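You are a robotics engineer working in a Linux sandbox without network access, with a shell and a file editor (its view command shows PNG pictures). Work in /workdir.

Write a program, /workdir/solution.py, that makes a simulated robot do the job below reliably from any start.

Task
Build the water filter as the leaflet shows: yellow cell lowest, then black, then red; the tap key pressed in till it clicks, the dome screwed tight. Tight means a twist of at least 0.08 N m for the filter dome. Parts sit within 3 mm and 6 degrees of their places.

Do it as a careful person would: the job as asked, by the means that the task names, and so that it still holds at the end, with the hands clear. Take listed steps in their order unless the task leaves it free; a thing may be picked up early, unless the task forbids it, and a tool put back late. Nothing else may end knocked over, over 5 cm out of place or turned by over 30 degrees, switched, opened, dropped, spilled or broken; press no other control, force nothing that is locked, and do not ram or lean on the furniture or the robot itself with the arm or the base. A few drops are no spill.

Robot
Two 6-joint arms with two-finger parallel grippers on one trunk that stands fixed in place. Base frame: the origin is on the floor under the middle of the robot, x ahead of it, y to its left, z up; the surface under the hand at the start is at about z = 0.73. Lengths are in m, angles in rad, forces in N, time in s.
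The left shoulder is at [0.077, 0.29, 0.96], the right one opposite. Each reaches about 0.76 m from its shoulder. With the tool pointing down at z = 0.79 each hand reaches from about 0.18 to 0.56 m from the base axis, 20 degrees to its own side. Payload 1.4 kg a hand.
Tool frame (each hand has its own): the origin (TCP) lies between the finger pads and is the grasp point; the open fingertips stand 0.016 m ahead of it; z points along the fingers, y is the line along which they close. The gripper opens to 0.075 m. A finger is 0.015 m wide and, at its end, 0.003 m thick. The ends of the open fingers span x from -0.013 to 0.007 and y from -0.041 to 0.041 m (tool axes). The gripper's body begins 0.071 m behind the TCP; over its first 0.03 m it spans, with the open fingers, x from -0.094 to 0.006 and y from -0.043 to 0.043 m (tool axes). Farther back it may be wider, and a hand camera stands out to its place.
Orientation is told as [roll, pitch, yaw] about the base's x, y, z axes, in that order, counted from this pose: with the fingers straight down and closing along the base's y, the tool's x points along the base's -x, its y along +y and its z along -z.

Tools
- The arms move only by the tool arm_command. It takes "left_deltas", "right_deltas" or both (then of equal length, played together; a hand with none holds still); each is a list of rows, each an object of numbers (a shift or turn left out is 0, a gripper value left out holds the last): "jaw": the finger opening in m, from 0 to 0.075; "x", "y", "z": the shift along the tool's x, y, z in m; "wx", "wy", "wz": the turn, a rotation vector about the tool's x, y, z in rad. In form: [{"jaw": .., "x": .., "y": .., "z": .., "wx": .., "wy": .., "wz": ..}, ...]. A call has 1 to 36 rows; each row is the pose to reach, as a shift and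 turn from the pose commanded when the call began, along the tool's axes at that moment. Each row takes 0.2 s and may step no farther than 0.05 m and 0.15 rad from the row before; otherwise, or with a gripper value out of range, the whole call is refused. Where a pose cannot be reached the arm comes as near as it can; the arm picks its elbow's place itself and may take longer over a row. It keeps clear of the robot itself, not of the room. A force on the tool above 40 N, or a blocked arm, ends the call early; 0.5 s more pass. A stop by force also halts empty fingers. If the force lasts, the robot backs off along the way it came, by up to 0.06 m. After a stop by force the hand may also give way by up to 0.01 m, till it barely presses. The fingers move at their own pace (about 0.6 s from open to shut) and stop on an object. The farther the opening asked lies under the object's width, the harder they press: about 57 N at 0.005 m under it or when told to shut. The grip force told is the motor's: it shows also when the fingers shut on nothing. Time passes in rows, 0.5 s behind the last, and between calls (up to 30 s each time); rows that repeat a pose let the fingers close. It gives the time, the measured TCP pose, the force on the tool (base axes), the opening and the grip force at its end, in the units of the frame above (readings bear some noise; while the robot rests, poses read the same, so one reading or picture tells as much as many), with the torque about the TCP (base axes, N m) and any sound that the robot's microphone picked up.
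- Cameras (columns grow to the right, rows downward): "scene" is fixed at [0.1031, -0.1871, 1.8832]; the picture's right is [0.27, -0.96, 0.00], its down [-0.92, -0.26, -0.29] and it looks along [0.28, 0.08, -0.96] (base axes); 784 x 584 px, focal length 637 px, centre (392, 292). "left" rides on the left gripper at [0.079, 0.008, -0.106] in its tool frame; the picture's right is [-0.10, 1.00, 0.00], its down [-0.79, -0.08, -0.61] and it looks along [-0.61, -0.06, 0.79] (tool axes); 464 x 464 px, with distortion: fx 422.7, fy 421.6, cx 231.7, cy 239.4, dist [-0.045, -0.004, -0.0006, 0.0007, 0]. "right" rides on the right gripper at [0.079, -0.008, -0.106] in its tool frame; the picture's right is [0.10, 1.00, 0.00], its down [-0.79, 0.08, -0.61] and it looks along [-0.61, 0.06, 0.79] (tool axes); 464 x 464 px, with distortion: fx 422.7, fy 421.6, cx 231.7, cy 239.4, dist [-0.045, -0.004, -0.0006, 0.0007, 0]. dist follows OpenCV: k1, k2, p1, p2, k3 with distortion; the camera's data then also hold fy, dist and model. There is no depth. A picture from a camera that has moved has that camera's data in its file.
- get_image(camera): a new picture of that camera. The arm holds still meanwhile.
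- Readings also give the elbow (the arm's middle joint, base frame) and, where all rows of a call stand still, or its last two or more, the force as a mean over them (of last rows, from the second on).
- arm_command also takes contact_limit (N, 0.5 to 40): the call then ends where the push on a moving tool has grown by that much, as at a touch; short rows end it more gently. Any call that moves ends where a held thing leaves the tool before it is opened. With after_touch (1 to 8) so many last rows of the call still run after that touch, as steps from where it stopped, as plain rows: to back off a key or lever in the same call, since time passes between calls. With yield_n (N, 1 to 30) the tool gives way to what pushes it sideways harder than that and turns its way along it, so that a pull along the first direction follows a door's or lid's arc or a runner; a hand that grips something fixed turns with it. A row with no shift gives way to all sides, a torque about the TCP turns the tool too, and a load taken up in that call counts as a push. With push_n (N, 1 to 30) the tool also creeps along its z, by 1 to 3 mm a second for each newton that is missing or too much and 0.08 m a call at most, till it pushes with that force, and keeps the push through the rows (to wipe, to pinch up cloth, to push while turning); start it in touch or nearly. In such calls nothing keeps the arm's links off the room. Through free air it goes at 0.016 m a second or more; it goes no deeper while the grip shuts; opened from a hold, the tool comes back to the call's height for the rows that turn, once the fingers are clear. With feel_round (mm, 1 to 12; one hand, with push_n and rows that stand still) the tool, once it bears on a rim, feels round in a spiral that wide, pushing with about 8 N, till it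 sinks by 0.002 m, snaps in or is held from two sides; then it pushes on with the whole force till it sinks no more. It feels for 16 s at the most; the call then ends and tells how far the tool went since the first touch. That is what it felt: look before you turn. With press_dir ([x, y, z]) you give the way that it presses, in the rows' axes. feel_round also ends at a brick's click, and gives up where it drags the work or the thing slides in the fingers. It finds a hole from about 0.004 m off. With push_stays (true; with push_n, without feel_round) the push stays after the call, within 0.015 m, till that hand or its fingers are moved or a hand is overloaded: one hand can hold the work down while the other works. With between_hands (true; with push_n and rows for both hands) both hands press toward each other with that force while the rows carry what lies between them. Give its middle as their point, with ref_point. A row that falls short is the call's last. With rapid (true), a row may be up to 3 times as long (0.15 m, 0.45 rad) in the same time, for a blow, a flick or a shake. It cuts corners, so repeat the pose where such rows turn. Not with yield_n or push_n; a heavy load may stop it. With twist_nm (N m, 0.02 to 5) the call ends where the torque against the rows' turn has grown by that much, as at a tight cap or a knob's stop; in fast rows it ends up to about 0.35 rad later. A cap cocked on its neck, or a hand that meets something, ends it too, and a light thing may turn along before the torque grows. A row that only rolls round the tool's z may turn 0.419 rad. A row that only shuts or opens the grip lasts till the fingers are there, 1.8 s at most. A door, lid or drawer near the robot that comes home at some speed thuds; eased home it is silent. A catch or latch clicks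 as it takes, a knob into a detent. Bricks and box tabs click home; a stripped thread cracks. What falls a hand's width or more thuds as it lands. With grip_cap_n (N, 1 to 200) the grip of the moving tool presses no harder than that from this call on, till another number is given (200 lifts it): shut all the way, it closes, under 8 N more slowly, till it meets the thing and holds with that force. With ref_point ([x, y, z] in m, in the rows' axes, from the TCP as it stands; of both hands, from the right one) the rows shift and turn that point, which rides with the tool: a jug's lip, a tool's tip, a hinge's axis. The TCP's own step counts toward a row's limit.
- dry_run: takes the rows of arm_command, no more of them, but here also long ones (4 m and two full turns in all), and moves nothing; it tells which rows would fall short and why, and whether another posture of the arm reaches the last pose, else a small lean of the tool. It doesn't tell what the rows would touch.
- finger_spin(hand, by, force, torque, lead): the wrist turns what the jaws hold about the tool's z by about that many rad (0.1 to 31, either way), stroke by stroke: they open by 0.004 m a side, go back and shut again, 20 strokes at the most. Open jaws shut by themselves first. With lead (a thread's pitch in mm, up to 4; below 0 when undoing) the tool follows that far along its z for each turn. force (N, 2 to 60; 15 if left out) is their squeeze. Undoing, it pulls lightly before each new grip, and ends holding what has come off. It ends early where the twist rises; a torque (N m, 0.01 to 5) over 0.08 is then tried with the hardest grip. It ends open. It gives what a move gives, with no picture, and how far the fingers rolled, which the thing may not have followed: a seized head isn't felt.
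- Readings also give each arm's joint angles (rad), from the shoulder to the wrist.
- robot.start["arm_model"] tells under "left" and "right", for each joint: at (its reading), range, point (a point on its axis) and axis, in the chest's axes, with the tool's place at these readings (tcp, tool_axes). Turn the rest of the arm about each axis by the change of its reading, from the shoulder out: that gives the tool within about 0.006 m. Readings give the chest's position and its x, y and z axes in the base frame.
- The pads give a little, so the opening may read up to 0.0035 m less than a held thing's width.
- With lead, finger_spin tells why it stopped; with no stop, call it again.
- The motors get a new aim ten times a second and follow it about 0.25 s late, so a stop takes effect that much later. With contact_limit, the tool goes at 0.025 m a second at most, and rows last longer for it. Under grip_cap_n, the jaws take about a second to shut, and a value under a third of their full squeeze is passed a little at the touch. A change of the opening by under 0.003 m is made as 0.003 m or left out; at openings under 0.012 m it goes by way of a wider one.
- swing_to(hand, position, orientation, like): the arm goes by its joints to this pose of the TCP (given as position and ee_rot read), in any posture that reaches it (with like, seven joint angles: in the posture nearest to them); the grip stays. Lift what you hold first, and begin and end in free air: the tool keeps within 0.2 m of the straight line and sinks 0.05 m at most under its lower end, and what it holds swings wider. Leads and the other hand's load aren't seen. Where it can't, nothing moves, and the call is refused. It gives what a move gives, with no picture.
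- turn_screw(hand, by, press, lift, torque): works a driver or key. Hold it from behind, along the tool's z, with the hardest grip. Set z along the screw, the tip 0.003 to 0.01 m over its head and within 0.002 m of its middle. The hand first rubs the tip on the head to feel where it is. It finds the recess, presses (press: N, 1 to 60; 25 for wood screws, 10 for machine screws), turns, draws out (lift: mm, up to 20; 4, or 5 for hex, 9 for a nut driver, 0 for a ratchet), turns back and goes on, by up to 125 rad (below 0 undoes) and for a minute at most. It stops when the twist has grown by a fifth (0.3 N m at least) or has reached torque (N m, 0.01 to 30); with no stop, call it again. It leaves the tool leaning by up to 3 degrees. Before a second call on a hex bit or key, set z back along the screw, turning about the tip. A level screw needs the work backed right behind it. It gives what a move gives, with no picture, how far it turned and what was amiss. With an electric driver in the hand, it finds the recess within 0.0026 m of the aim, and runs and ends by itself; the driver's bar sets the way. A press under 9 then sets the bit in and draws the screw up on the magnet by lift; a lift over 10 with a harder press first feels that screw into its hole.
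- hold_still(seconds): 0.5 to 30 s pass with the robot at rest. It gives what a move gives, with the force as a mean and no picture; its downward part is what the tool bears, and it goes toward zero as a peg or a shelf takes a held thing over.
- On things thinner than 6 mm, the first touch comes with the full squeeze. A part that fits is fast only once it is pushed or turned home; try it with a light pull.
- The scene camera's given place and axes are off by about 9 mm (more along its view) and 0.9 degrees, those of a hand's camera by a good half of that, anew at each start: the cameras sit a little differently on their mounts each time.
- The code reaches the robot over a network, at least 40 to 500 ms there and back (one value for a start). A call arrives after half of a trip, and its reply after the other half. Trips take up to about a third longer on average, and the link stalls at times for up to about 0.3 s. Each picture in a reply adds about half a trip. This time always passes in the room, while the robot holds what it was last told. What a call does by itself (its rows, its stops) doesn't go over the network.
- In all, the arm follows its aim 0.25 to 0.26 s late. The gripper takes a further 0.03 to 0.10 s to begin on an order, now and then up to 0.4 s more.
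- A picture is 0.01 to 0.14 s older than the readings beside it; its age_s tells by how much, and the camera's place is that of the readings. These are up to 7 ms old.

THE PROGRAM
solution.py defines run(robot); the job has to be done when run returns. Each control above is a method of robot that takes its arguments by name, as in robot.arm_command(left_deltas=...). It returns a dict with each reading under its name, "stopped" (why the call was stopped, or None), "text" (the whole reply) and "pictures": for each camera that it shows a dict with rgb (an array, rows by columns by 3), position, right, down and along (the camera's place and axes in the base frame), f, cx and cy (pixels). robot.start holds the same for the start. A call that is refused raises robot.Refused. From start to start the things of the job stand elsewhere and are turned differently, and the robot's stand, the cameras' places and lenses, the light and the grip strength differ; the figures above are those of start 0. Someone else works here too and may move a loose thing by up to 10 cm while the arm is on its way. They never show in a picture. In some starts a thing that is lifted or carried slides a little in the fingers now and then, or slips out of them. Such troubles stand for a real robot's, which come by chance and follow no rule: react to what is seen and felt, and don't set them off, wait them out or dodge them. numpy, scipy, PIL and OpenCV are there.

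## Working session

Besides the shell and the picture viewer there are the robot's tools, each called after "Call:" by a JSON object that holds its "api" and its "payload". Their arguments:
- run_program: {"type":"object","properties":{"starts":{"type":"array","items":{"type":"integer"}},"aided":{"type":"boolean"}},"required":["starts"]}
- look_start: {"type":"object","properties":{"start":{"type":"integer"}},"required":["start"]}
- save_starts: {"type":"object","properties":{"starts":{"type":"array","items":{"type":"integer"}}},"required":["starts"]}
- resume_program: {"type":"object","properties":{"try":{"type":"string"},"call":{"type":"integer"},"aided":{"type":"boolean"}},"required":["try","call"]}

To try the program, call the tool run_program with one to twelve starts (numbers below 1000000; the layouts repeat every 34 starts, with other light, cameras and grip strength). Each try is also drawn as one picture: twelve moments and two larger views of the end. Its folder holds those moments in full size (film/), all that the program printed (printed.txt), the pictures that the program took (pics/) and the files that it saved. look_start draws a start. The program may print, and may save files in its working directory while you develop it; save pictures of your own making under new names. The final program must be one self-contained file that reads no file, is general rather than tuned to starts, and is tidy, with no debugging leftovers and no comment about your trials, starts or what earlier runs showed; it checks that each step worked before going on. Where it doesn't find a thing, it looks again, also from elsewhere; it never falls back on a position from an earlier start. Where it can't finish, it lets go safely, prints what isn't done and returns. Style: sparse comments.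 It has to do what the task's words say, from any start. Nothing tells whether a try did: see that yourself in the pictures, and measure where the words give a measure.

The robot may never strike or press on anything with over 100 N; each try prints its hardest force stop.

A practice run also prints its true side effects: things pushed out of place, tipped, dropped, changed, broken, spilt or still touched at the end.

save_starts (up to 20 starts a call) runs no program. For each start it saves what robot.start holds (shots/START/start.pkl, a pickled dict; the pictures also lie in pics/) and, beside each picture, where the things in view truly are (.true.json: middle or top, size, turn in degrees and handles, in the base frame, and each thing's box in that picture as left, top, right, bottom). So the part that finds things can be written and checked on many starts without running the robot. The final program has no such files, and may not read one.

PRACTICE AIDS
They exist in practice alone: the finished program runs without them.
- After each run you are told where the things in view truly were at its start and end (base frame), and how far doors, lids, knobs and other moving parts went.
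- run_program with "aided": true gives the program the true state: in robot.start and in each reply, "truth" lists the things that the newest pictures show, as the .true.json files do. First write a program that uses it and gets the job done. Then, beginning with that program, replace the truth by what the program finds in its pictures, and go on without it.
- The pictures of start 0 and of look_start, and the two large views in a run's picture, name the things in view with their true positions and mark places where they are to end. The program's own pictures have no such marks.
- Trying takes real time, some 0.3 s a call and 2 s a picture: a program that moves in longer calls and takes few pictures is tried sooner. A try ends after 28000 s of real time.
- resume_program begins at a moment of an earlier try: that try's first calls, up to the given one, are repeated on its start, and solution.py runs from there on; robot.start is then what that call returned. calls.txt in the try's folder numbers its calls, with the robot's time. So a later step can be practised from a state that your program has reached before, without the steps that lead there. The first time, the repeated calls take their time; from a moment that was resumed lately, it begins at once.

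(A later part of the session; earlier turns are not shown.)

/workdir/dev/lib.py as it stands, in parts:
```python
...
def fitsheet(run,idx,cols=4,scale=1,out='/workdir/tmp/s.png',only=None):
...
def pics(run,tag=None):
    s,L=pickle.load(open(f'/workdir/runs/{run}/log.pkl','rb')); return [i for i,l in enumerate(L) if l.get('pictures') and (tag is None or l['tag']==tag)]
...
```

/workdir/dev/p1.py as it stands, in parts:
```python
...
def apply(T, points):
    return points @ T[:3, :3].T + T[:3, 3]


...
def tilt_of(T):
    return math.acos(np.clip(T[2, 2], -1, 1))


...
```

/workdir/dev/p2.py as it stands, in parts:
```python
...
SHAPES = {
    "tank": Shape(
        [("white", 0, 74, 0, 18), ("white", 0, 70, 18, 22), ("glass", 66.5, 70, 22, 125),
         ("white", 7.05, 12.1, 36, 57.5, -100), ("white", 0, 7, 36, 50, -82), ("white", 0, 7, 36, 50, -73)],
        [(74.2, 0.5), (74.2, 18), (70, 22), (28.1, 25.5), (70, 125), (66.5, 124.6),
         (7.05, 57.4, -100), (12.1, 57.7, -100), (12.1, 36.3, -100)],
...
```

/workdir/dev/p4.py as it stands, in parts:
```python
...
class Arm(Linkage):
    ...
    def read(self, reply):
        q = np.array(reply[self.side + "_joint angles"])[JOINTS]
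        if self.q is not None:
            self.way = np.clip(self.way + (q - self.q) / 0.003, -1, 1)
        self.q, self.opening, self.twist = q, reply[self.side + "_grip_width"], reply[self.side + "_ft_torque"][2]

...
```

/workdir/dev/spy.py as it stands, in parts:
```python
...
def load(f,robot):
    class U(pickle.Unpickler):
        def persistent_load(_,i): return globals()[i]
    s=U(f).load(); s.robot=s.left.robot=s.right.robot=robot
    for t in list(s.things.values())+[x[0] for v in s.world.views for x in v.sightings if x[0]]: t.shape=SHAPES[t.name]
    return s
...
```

Call:
{"api": "run_program", "payload": {"starts": [311,319,325,326,327,328,329,330,331,333], "aided": true}}

```text
start 311: the program ran to its end; ended at 813 s after 407 calls; force stops 0; side effects: none; picture: runs/027_start311/film.png
truly, at the start (base frame, m): mineral stone case middle [0.518, 0.148, 0.765], turned 8.0 degrees; filter deck middle [0.385, 0.175, 0.755], turned -90.0 degrees; cartridge sleeve middle [0.602, 0.232, 0.774], turned 145.0 degrees; sand cell middle [0.32, -0.096, 0.752], turned 4.0 degrees; charcoal cell middle [0.32, -0.039, 0.752], turned 86.0 degrees; resin cell middle [0.484, -0.418, 0.752], turned -98.0 degrees; tank ring middle [0.38, 0.389, 0.784], turned 115.0 degrees; tank lid middle [0.349, -0.401, 0.761], turned -115.0 degrees; tap key middle [0.551, -0.214, 0.752], turned -74.0 degrees; filter dome middle [0.589, -0.287, 0.771], turned 59.0 degrees; filter tank middle [0.461, 0.0, 0.804], turned -90.0 degrees; teak board middle [0.46, 0.0, 0.742], turned -90.0 degrees; red checked towel middle [0.424, -0.737, 0.751], its own corners [[0.417, -0.645, 0.731], [0.355, -0.778, 0.731], [0.43, -0.826, 0.741], [0.454, -0.665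, 0.731]], 25% lying open
truly, at the end (base frame, m): mineral stone case middle [0.479, 0.0, 0.787], turned -7.0 degrees; filter deck middle [0.48, 0.001, 0.872], turned -122.0 degrees; tank ring middle [0.48, 0.001, 0.914], turned 74.0 degrees; tank lid middle [0.481, 0.001, 0.968], turned -41.0 degrees; tap key middle [0.38, 0.0, 0.804], turned 89.0 degrees; filter dome middle [0.48, 0.001, 0.907], turned 27.0 degrees
the key is not where it was; trying again
cpu 169

start 319: the program ran to its end; ended at 684 s after 395 calls; force stops 0; side effects: none; picture: runs/027_start319/film.png
truly, at the start (base frame, m): mineral stone case middle [0.52, 0.14, 0.765], turned -90.0 degrees; filter deck middle [0.385, 0.175, 0.755], turned -90.0 degrees; cartridge sleeve middle [0.548, 0.212, 0.774], turned 102.0 degrees; sand cell middle [0.6, -0.352, 0.752], turned -102.0 degrees; charcoal cell middle [0.426, -0.185, 0.752], turned 101.0 degrees; resin cell middle [0.31, -0.133, 0.752], turned 169.0 degrees; tank ring middle [0.485, 0.364, 0.784], turned -94.0 degrees; tank lid middle [0.367, -0.324, 0.761], turned -178.0 degrees; tap key middle [0.604, -0.277, 0.752], turned -56.0 degrees; filter dome middle [0.527, -0.387, 0.771], turned 28.0 degrees; filter tank middle [0.461, 0.0, 0.804], turned -90.0 degrees; teak board middle [0.46, 0.0, 0.742], turned -90.0 degrees; red checked towel middle [0.424, -0.737, 0.751], its own corners [[0.417, -0.645, 0.731], [0.355, -0.778, 0.731], [0.43, -0.826, 0.741], [0.454, -0.665, 0.731]], 25% lying open; wooden tray middle [-0.02, -0.615, 0.741], turned 0.0 degrees
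truly, at the end (base frame, m): mineral stone case middle [0.479, 0.0, 0.787], turned -106.0 degrees; filter deck middle [0.479, 0.0, 0.872], turned -129.0 degrees; tank ring middle [0.478, -0.001, 0.914], turned -134.0 degrees; tank lid middle [0.478, 0.0, 0.968], turned -148.0 degrees; tap key middle [0.38, 0.0, 0.804], turned 89.0 degrees; filter dome middle [0.479, 0.0, 0.907], turned 4.0 degrees; filter tank middle [0.461, 0.0, 0.804], turned -90.0 degrees; teak board middle [0.46, 0.0, 0.742], turned -90.0 degrees
cpu 108

start 325: the program ran to its end; ended at 812 s after 378 calls; force stops 0; side effects: none; picture: runs/027_start325/film.png
truly, at the start (base frame, m): mineral stone case middle [0.581, 0.361, 0.765], turned 108.0 degrees; filter deck middle [0.42, 0.241, 0.755], turned -113.0 degrees; cartridge sleeve middle [0.654, 0.292, 0.774], turned -92.0 degrees; sand cell middle [0.398, -0.058, 0.752], turned -107.0 degrees; charcoal cell middle [0.584, -0.372, 0.752], turned -141.0 degrees; resin cell middle [0.569, -0.315, 0.752], turned 10.0 degrees; tank ring middle [0.417, 0.441, 0.784], turned 13.0 degrees; tank lid middle [0.43, -0.304, 0.761], turned 76.0 degrees; tap key middle [0.35, 0.067, 0.752], turned 79.0 degrees; filter dome middle [0.473, -0.109, 0.771], turned -15.0 degrees; filter tank middle [0.511, 0.05, 0.804], turned -90.0 degrees; teak board middle [0.51, 0.05, 0.742], turned -90.0 degrees; wooden tray middle [0.03, -0.565, 0.741], turned 0.0 degrees; red checked towel middle [0.474, -0.687, 0.751], its own corners [[0.467, -0.595, 0.731], [0.405, -0.728, 0.731], [0.48, -0.776, 0.741], [0.504, -0.615, 0.731]], 25% lying open
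truly, at the end (base frame, m): mineral stone case middle [0.53, 0.051, 0.787], turned 64.0 degrees; filter deck middle [0.53, 0.051, 0.872], turned -157.0 degrees; tank ring middle [0.529, 0.051, 0.914], turned -29.0 degrees; tank lid middle [0.53, 0.051, 0.968], turned 106.0 degrees; tap key middle [0.43, 0.05, 0.804], turned 89.0 degrees; filter dome middle [0.53, 0.051, 0.907], turned -58.0 degrees
cpu 111

start 326: the program ran to its end; ended at 750 s after 390 calls; force stops 0; side effects: none; picture: runs/027_start326/film.png
truly, at the start (base frame, m): mineral stone case middle [0.543, 0.378, 0.765], turned -166.0 degrees; filter deck middle [0.385, 0.175, 0.755], turned -90.0 degrees; cartridge sleeve middle [0.603, 0.206, 0.774], turned 94.0 degrees; sand cell middle [0.369, -0.244, 0.752], turned 77.0 degrees; charcoal cell middle [0.324, -0.176, 0.752], turned 164.0 degrees; resin cell middle [0.563, -0.139, 0.752], turned -20.0 degrees; tank ring middle [0.394, 0.413, 0.784], turned -153.0 degrees; tank lid middle [0.345, -0.394, 0.761], turned -84.0 degrees; tap key middle [0.528, -0.318, 0.752], turned 137.0 degrees; filter dome middle [0.593, -0.247, 0.771], turned -163.0 degrees; filter tank middle [0.461, 0.0, 0.804], turned -90.0 degrees; teak board middle [0.46, 0.0, 0.742], turned -90.0 degrees; red checked towel middle [0.424, -0.737, 0.751], its own corners [[0.417, -0.645, 0.731], [0.355, -0.778, 0.731], [0.43, -0.826, 0.741], [0.454, -0.665, 0.731]], 25% lying open; wooden tray middle [-0.02, -0.615, 0.741], turned 0.0 degrees
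truly, at the end (base frame, m): mineral stone case middle [0.48, 0.0, 0.787], turned 149.0 degrees; filter deck middle [0.479, 0.0, 0.872], turned -120.0 degrees; tank ring middle [0.478, -0.001, 0.914], turned 150.0 degrees; tank lid middle [0.478, -0.001, 0.968], turned 5.0 degrees; tap key middle [0.38, 0.0, 0.804], turned 90.0 degrees; filter dome middle [0.479, 0.0, 0.907], turned 169.0 degrees
cpu 146

start 327: the program ran to its end; ended at 755 s after 416 calls; force stops 0; side effects: none; picture: runs/027_start327/film.png
truly, at the start (base frame, m): mineral stone case middle [0.52, 0.14, 0.765], turned -90.0 degrees; filter deck middle [0.402, 0.194, 0.755], turned -90.0 degrees; cartridge sleeve middle [0.574, 0.205, 0.774], turned 87.0 degrees; sand cell middle [0.565, -0.374, 0.752], turned -67.0 degrees; charcoal cell middle [0.604, -0.141, 0.752], turned 14.0 degrees; resin cell middle [0.302, -0.017, 0.752], turned -140.0 degrees; tank ring middle [0.492, 0.371, 0.784], turned 85.0 degrees; tank lid middle [0.403, -0.345, 0.761], turned -136.0 degrees; tap key middle [0.398, -0.209, 0.752], turned 97.0 degrees; filter dome middle [0.318, -0.089, 0.771], turned 5.0 degrees; filter tank middle [0.461, 0.0, 0.804], turned -90.0 degrees; teak board middle [0.46, 0.0, 0.742], turned -90.0 degrees
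truly, at the end (base frame, m): mineral stone case middle [0.481, 0.0, 0.787], turned -105.0 degrees; filter deck middle [0.481, 0.001, 0.872], turned -123.0 degrees; tank ring middle [0.481, 0.0, 0.914], turned 41.0 degrees; tank lid middle [0.48, -0.001, 0.968], turned -106.0 degrees; tap key middle [0.381, 0.0, 0.804], turned 90.0 degrees; filter dome middle [0.481, 0.001, 0.907], turned -85.0 degrees
the lid lay off centre; trying again
cpu 125

start 328: the program ran to its end; ended at 956 s after 444 calls; force stops 0; side effects: none; picture: runs/027_start328/film.png
truly, at the start (base frame, m): mineral stone case middle [0.393, -0.153, 0.765], turned 87.0 degrees; filter deck middle [0.385, 0.175, 0.755], turned -90.0 degrees; cartridge sleeve middle [0.603, 0.274, 0.774], turned 28.0 degrees; sand cell middle [0.556, -0.33, 0.752], turned 46.0 degrees; charcoal cell middle [0.29, -0.149, 0.752], turned 121.0 degrees; resin cell middle [0.576, -0.231, 0.752], turned 171.0 degrees; tank ring middle [0.424, 0.377, 0.784], turned -128.0 degrees; tank lid middle [0.346, -0.396, 0.761], turned -122.0 degrees; tap key middle [0.601, 0.133, 0.752], turned 122.0 degrees; filter dome middle [0.536, -0.415, 0.771], turned -140.0 degrees; filter tank middle [0.461, 0.0, 0.804], turned -90.0 degrees; teak board middle [0.46, 0.0, 0.742], turned -90.0 degrees; red checked towel middle [0.424, -0.737, 0.751], its own corners [[0.417, -0.645, 0.731], [0.355, -0.778, 0.731], [0.431, -0.826, 0.741], [0.454, -0.665, 0.731]], 25% lying open; wooden tray middle [-0.02, -0.615, 0.741], turned 0.0 degrees
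truly, at the end (base frame, m): mineral stone case middle [0.48, -0.001, 0.787], turned 86.0 degrees; filter deck middle [0.481, 0.001, 0.872], turned -121.0 degrees; tank ring middle [0.48, 0.0, 0.914], turned -169.0 degrees; tank lid middle [0.481, 0.0, 0.968], turned -61.0 degrees; tap key middle [0.381, 0.0, 0.804], turned 90.0 degrees; filter dome middle [0.481, 0.001, 0.907], turned -174.0 degrees
the sleeve slipped out of the fingers; trying again
the dome slipped out of the fingers; trying again
cpu 178

start 329: the program ran to its end; ended at 876 s after 378 calls; force stops 0; side effects: none; picture: runs/027_start329/film.png
truly, at the start (base frame, m): mineral stone case middle [0.304, -0.074, 0.765], turned 84.0 degrees; filter deck middle [0.385, 0.175, 0.755], turned -90.0 degrees; cartridge sleeve middle [0.514, 0.184, 0.774], turned 160.0 degrees; sand cell middle [0.506, -0.385, 0.752], turned 167.0 degrees; charcoal cell middle [0.466, -0.131, 0.752], turned 27.0 degrees; resin cell middle [0.588, -0.223, 0.752], turned -78.0 degrees; tank ring middle [0.531, 0.373, 0.784], turned 159.0 degrees; tank lid middle [0.349, -0.322, 0.761], turned -94.0 degrees; tap key middle [0.57, -0.141, 0.752], turned -137.0 degrees; filter dome middle [0.32, -0.173, 0.771], turned -26.0 degrees; filter tank middle [0.461, 0.0, 0.804], turned -90.0 degrees; teak board middle [0.46, 0.0, 0.742], turned -90.0 degrees; red checked towel middle [0.424, -0.737, 0.751], its own corners [[0.417, -0.645, 0.731], [0.355, -0.778, 0.731], [0.43, -0.826, 0.741], [0.454, -0.665, 0.731]], 25% lying open
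truly, at the end (base frame, m): mineral stone case middle [0.479, 0.0, 0.787], turned 54.0 degrees; filter deck middle [0.48, 0.001, 0.872], turned -133.0 degrees; tank ring middle [0.479, -0.001, 0.914], turned 116.0 degrees; tank lid middle [0.48, 0.0, 0.968], turned -34.0 degrees; tap key middle [0.38, 0.0, 0.804], turned 90.0 degrees; filter dome middle [0.48, 0.001, 0.907], turned -110.0 degrees; red checked towel middle [0.424, -0.737, 0.751], its own corners [[0.417, -0.645, 0.731], [0.355, -0.778, 0.731], [0.43, -0.826, 0.741], [0.454, -0.665, 0.731]], 25% lying open
cpu 137

start 330: the program ran to its end; ended at 736 s after 395 calls; force stops 0; side effects: none; picture: runs/027_start330/film.png
truly, at the start (base frame, m): mineral stone case middle [0.587, 0.157, 0.765], turned 100.0 degrees; filter deck middle [0.385, 0.175, 0.755], turned -90.0 degrees; cartridge sleeve middle [0.582, 0.321, 0.774], turned 61.0 degrees; sand cell middle [0.518, -0.269, 0.752], turned -113.0 degrees; charcoal cell middle [0.311, -0.046, 0.752], turned 49.0 degrees; resin cell middle [0.325, -0.182, 0.752], turned 89.0 degrees; tank ring middle [0.414, 0.393, 0.784], turned -118.0 degrees; tank lid middle [0.381, -0.334, 0.761], turned 77.0 degrees; tap key middle [0.443, -0.123, 0.752], turned 78.0 degrees; filter dome middle [0.508, -0.195, 0.771], turned -167.0 degrees; filter tank middle [0.461, 0.0, 0.804], turned -90.0 degrees; teak board middle [0.46, 0.0, 0.742], turned -90.0 degrees; red checked towel middle [0.424, -0.737, 0.751], its own corners [[0.417, -0.645, 0.731], [0.355, -0.778, 0.731], [0.43, -0.826, 0.741], [0.454, -0.665, 0.731]], 25% lying open
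truly, at the end (base frame, m): mineral stone case middle [0.479, 0.0, 0.787], turned 69.0 degrees; filter deck middle [0.48, 0.0, 0.872], turned -151.0 degrees; tank ring middle [0.479, 0.0, 0.914], turned -158.0 degrees; tank lid middle [0.48, 0.0, 0.968], turned 106.0 degrees; tap key middle [0.38, 0.0, 0.804], turned 90.0 degrees; filter dome middle [0.48, 0.0, 0.907], turned 132.0 degrees
cpu 110

start 331: the program ran to its end; ended at 739 s after 403 calls; force stops 0; side effects: none; picture: runs/027_start331/film.png
truly, at the start (base frame, m): mineral stone case middle [0.464, 0.171, 0.765], turned -54.0 degrees; filter deck middle [0.335, 0.175, 0.755], turned -90.0 degrees; cartridge sleeve middle [0.558, 0.226, 0.774], turned 40.0 degrees; resin cell middle [0.502, -0.413, 0.752], turned 160.0 degrees; tank ring middle [0.433, 0.374, 0.784], turned -43.0 degrees; tank lid middle [0.31, -0.364, 0.761], turned -126.0 degrees; tap key middle [0.251, -0.041, 0.752], turned 3.0 degrees; filter dome middle [0.385, -0.185, 0.771], turned 35.0 degrees; filter tank middle [0.411, 0.0, 0.804], turned -90.0 degrees; teak board middle [0.41, 0.0, 0.742], turned -90.0 degrees; filter leaflet middle [0.691, -0.31, 0.863], turned -90.0 degrees
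truly, at the end (base frame, m): mineral stone case middle [0.429, 0.0, 0.787], turned -85.0 degrees; filter deck middle [0.43, -0.002, 0.872], turned -118.0 degrees; tank ring middle [0.428, -0.002, 0.914], turned -134.0 degrees; tank lid middle [0.429, -0.001, 0.968], turned -9.0 degrees; tap key middle [0.33, 0.0, 0.804], turned 89.0 degrees; filter dome middle [0.43, -0.002, 0.907], turned 8.0 degrees; filter tank middle [0.411, -0.001, 0.804], turned -90.0 degrees; teak board middle [0.41, 0.0, 0.742], turned -90.0 degrees
the red slipped out of the fingers; trying again
cpu 135

start 333: the program ran to its end; ended at 851 s after 426 calls; force stops 0; side effects: none; picture: runs/027_start333/film.png
truly, at the start (base frame, m): mineral stone case middle [0.568, 0.225, 0.765], turned 15.0 degrees; filter deck middle [0.385, 0.175, 0.755], turned -90.0 degrees; cartridge sleeve middle [0.319, 0.01, 0.774], turned -16.0 degrees; sand cell middle [0.513, -0.454, 0.746], turned 177.0 degrees; charcoal cell middle [0.595, -0.206, 0.752], turned 122.0 degrees; resin cell middle [0.377, -0.17, 0.752], turned 128.0 degrees; tank ring middle [0.417, 0.361, 0.784], turned 129.0 degrees; tank lid middle [0.374, -0.371, 0.761], turned 92.0 degrees; tap key middle [0.612, -0.302, 0.752], turned -34.0 degrees; filter dome middle [0.29, -0.174, 0.771], turned 55.0 degrees; filter tank middle [0.461, 0.0, 0.804], turned -90.0 degrees; teak board middle [0.46, 0.0, 0.742], turned -90.0 degrees; red checked towel middle [0.424, -0.737, 0.751], its own corners [[0.417, -0.645, 0.731], [0.355, -0.778, 0.731], [0.43, -0.826, 0.741], [0.454, -0.665, 0.731]], 25% lying open; wooden tray middle [-0.02, -0.615, 0.741], turned 0.0 degrees
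truly, at the end (base frame, m): mineral stone case middle [0.479, 0.0, 0.787], turned -2.0 degrees; filter deck middle [0.481, -0.001, 0.872], turned -138.0 degrees; tank ring middle [0.48, -0.002, 0.914], turned 63.0 degrees; tank lid middle [0.481, -0.001, 0.968], turned 136.0 degrees; tap key middle [0.38, 0.0, 0.804], turned 90.0 degrees; filter dome middle [0.481, -0.001, 0.907], turned -63.0 degrees
the yellow had to be moved first; trying again
cpu 161
```

```bash
cd /workdir; python dev/sumry.py 027; grep -c inspect runs/027*/dev.txt | cut -d_ -f2 | tr '\n' ' '; grep -h -E "gauge 0|check .* False" runs/027*/dev.txt | cut -c1-120
```

```text
## 027_start311 calls 407 tank moved [0. 0.] 0.0 key yaw 89.0 ok 
   key [38 102s] FAIL in pick : the key is not where it was @ ['pick:1574']
## 027_start319 calls 395 tank moved [0. 0.] 0.0 key yaw 89.0 ok 
   ring [350 602s] gauge 1 SLID [ 3.3 0.3 -3.8 -8.3 -5.4 2.4]
## 027_start325 calls 378 tank moved [0. 0.] 0.0 key yaw 89.0 OFF [('yellow', [1.0, -3.0, -0.0], 0)]
## 027_start326 calls 390 tank moved [0. 0.] 0.0 key yaw 90.0 ok 
## 027_start327 calls 416 tank moved [1. 0.] 0.0 key yaw 90.0 ok 
   key [78 171s] enter lean 0.25 depth 9.5 short -1.1 [-0.9 0.2 -3. -2.2]
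## 027_start328 calls 444 tank moved [1. 0.] 0.0 key yaw 90.0 OFF [('black', [-3.0, -1.0, -0.0], 0)]
   sleeve [127 272s] [stop] stopped in row 5 (left hand): the held thing left the tool; the commanded pose is now the measured one
   sleeve [127 272s] FAIL in fit : the sleeve slipped out of the fingers @ ['fit:2015', 'insert:1913', 'travel:1263', '_follow:2186']
   dome [246 556s] [stop] stopped in row 6 (right hand): the held thing left the tool; the commanded pose is now the measured one
   dome [246 556s] FAIL in fit : the dome slipped out of the fingers @ ['fit:2015', 'insert:1913', 'travel:1263', '_follow:2186']
   ring [393 843s] gauge 1 SLID [ 2.2 1.7 -4.7 -26.2 0.3 13.9]
## 027_start329 calls 378 tank moved [0. 0.] 0.0 key yaw 90.0 OFF [('black', [-3.0, -1.0, -0.0], 0)]
   ring [332 764s] gauge 1 SLID [ 3.8 1.2 -4.6 -22.1 2.8 10.8]
## 027_start330 calls 395 tank moved [0. 0.] 0.0 key yaw 90.0 OFF [('black', [-3.0, -1.0, -0.0], 0)]
   ring [343 631s] gauge 1 SLID [ 5.2 0.1 -4.2 -9.5 -1.1 0.9]
## 027_start331 calls 403 tank moved [ 0. -1.] 0.0 key yaw 89.0 ok 
   red [189 358s] [stop] stopped in row 3 (right hand): the held thing left the tool; the commanded pose is now the measured one
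   red [189 358s] FAIL in pick : the red slipped out of the fingers @ ['pick:1579', 'glide:1061', '_follow:2186', 'follow:1050']
## 027_start333 calls 426 tank moved [0. 0.] 0.0 key yaw 90.0 ok 
   deck [132 310s] enter lean 0.05 depth 8.0 short 0.0 [-1.2 0.4 7.7 11.7]
   yellow [170 383s] put down yellow [ 0.43 -0.243 0.756] tilt 0.31
   yellow [170 383s] FAIL in fit : the yellow had to be moved first @ ['fit:2014']
   ring [379 757s] gauge 1 SLID [ 5.3 -1.2 -5. 18. -3.1 -8.2]
start311/dev.txt:1 start319/dev.txt:0 start325/dev.txt:0 start326/dev.txt:1 start327/dev.txt:0 start328/dev.txt:4 start329/dev.txt:0 start330/dev.txt:0 start331/dev.txt:1 start333/dev.txt:2 [42 116s]   gauge 0  [-0.1 -0.3 -0.1  0.8 -0.2  0.4]
[335 713s]   gauge 0  [-3.1 -0.1  1.8  8.9 -4.2  7.3]
[44 110s]   gauge 0  [-0. -0. -0.  0. -0. -0.]
[43 106s]   gauge 0  [ 0.  0.  0. -0.  0. -0.]
[42 103s]   gauge 0  [-0.   0.2 -0.1 -0.4 -0.2  0. ]
[67 192s]   gauge 0  [ 0.  0. -0.  0. -0. -0.]
```

```bash
cd /workdir && sed -n 1,14p runs/027_start311/dev.txt | cut -c1-170; python - <<'E'
exec(open('/workdir/dev/lib.py').read())
run='027_start311'; P=[i for i in pics(run) if 20<=i<=56]; print(P)
F=pickle.load(open(f'runs/{run}/fits.pkl','rb'))
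for f in F:
    if f[1]=='key' and f[0]<56:
        T=f[6]@f[2]; print(f[0],'%.2f %.2f %.2f'%f[3:6],apply(T,SHAPES['key'].middle).round(3),'tilt %.0f yaw %.0f'%(math.degrees(tilt_of(T)),math.degrees(math.atan2(T[1,2],T[0,2]))))
fitsheet(run,[i for i in P if i>=34][:4],4,.9,only=['key'])
E
```

```text
[35 96s] survey missing []
[35 96s] == key
[38 102s]   FAIL in pick : the key is not where it was @ ['pick:1574']
[47 126s]  inspect key [ 0.56  -0.211  0.752] True ('tilt 108', array([  72.9, -210.6,  -52.4])) ([71, -214, -52], 108, -74.0)
[54 168s]  pick key right awk 0.00 w 12.5/12.5 [1.1 0.7 5.5]
[70 192s]  handed over w 6.8 [ -0.1   0.   -0.3  -5.1   2.4 -13.7]
[77 206s]  enter lean 0 depth 9.5 short -0.2 [-0.7 -0.4 -2.8  2.1]
[81 212s]    [txt] heard: snap
[82 213s]  press True [-0.1  0.5  0.1  0.7  5.4 -3.4] -12.5
[90 222s]  check key True [  0.    1.7   1.1 -44.1 -17. ] true ([-100, 0, 0], 1, 89.0)
[90 222s] == case
[99 239s]  pick case left awk 0.38 w 12.5/12.5 [-0.3 -0.3  4.4]
[107 253s]  enter lean 0 depth 3.5 short -0.7 [-0.9  0.1 -1.2  2.6]
[110 258s]  check case True [-0.2  0.  -1.3  0.3  2.3] true ([-1, 0, -17], 0, -7.0)
[21, 23, 25, 27, 29, 31, 33, 35, 37, 40, 42, 44, 46, 48, 50, 54]
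2 0.76 0.84 1.00 [ 0.534 -0.206  0.777] tilt 110 yaw -163
2 0.70 0.81 1.00 [ 0.548 -0.211  0.752] tilt 108 yaw -163
9 0.76 0.46 0.27 [ 0.552 -0.212  0.752] tilt 108 yaw -164
13 0.85 0.77 0.48 [ 0.552 -0.212  0.752] tilt 108 yaw -164
15 0.60 0.54 1.00 [ 0.554 -0.211  0.751] tilt 108 yaw -165
17 0.51 0.30 1.00 [ 0.554 -0.211  0.751] tilt 108 yaw -165
21 0.73 0.00 0.26 [ 0.548 -0.194  0.78 ] tilt 110 yaw -164
23 0.83 0.87 1.00 [ 0.542 -0.207  0.749] tilt 108 yaw -161
25 0.27 0.31 1.00 [ 0.554 -0.228  0.762] tilt 109 yaw -164
35 0.70 0.83 1.00 [ 0.559 -0.212  0.752] tilt 108 yaw -164
37 0.23 -0.00 1.00 [ 0.558 -0.219  0.752] tilt 107 yaw -165
37 0.23 -0.00 1.00 [ 0.558 -0.219  0.752] tilt 107 yaw -165
40 0.70 0.82 1.00 [ 0.559 -0.212  0.752] tilt 108 yaw -164
40 0.69 0.81 1.00 [ 0.559 -0.212  0.752] tilt 108 yaw -163
42 0.78 0.88 1.00 [ 0.493 -0.187  0.747] tilt 108 yaw -166
44 0.88 0.86 0.74 [ 0.555 -0.2    0.757] tilt 108 yaw -165
46 0.72 0.89 1.00 [ 0.558 -0.204  0.77 ] tilt 108 yaw -166
46 0.70 0.88 1.00 [ 0.559 -0.208  0.76 ] tilt 108 yaw -166
46 0.75 0.91 1.00 [ 0.559 -0.208  0.762] tilt 108 yaw -166
48 0.85 0.91 0.17 [ 0.539 -0.199  0.753] tilt 107 yaw -165
50 0.78 0.89 0.88 [ 0.55  -0.214  0.753] tilt 107 yaw -164
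54 0.78 0.88 0.74 [ 0.547 -0.213  0.778] tilt 109 yaw -164
54 0.79 0.88 0.74 [ 0.547 -0.213  0.777] tilt 108 yaw -164
54 0.78 0.88 0.74 [ 0.547 -0.213  0.778] tilt 109 yaw -164
```

View /workdir/tmp/s.png

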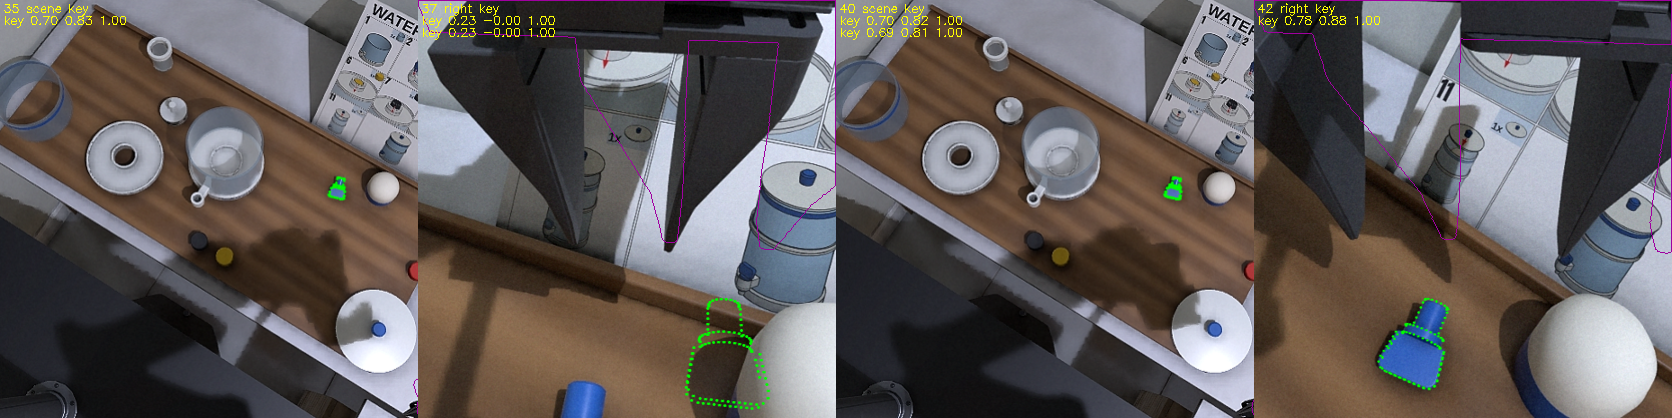

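```bash
cd /workdir; ls; ls runs | tail -30; wc -l dev/p*.py
```

```text
dev
pics
runs
shots
solution.py
start0
tmp
024_start310
024_start311
024_start312
024_start313
024_start314
024_start315
025_start306
025_start308
025_start311
025_start312
026_start306
026_start316
026_start317
026_start318
026_start319
026_start320
026_start321
026_start322
026_start323
026_start324
027_start311
027_start319
027_start325
027_start326
027_start327
027_start328
027_start329
027_start330
027_start331
027_start333
   235 dev/p1.py
   430 dev/p2.py
   305 dev/p3.py
   246 dev/p4.py
   204 dev/p5.py
   302 dev/p6.py
   423 dev/p7.py
  2145 total
```

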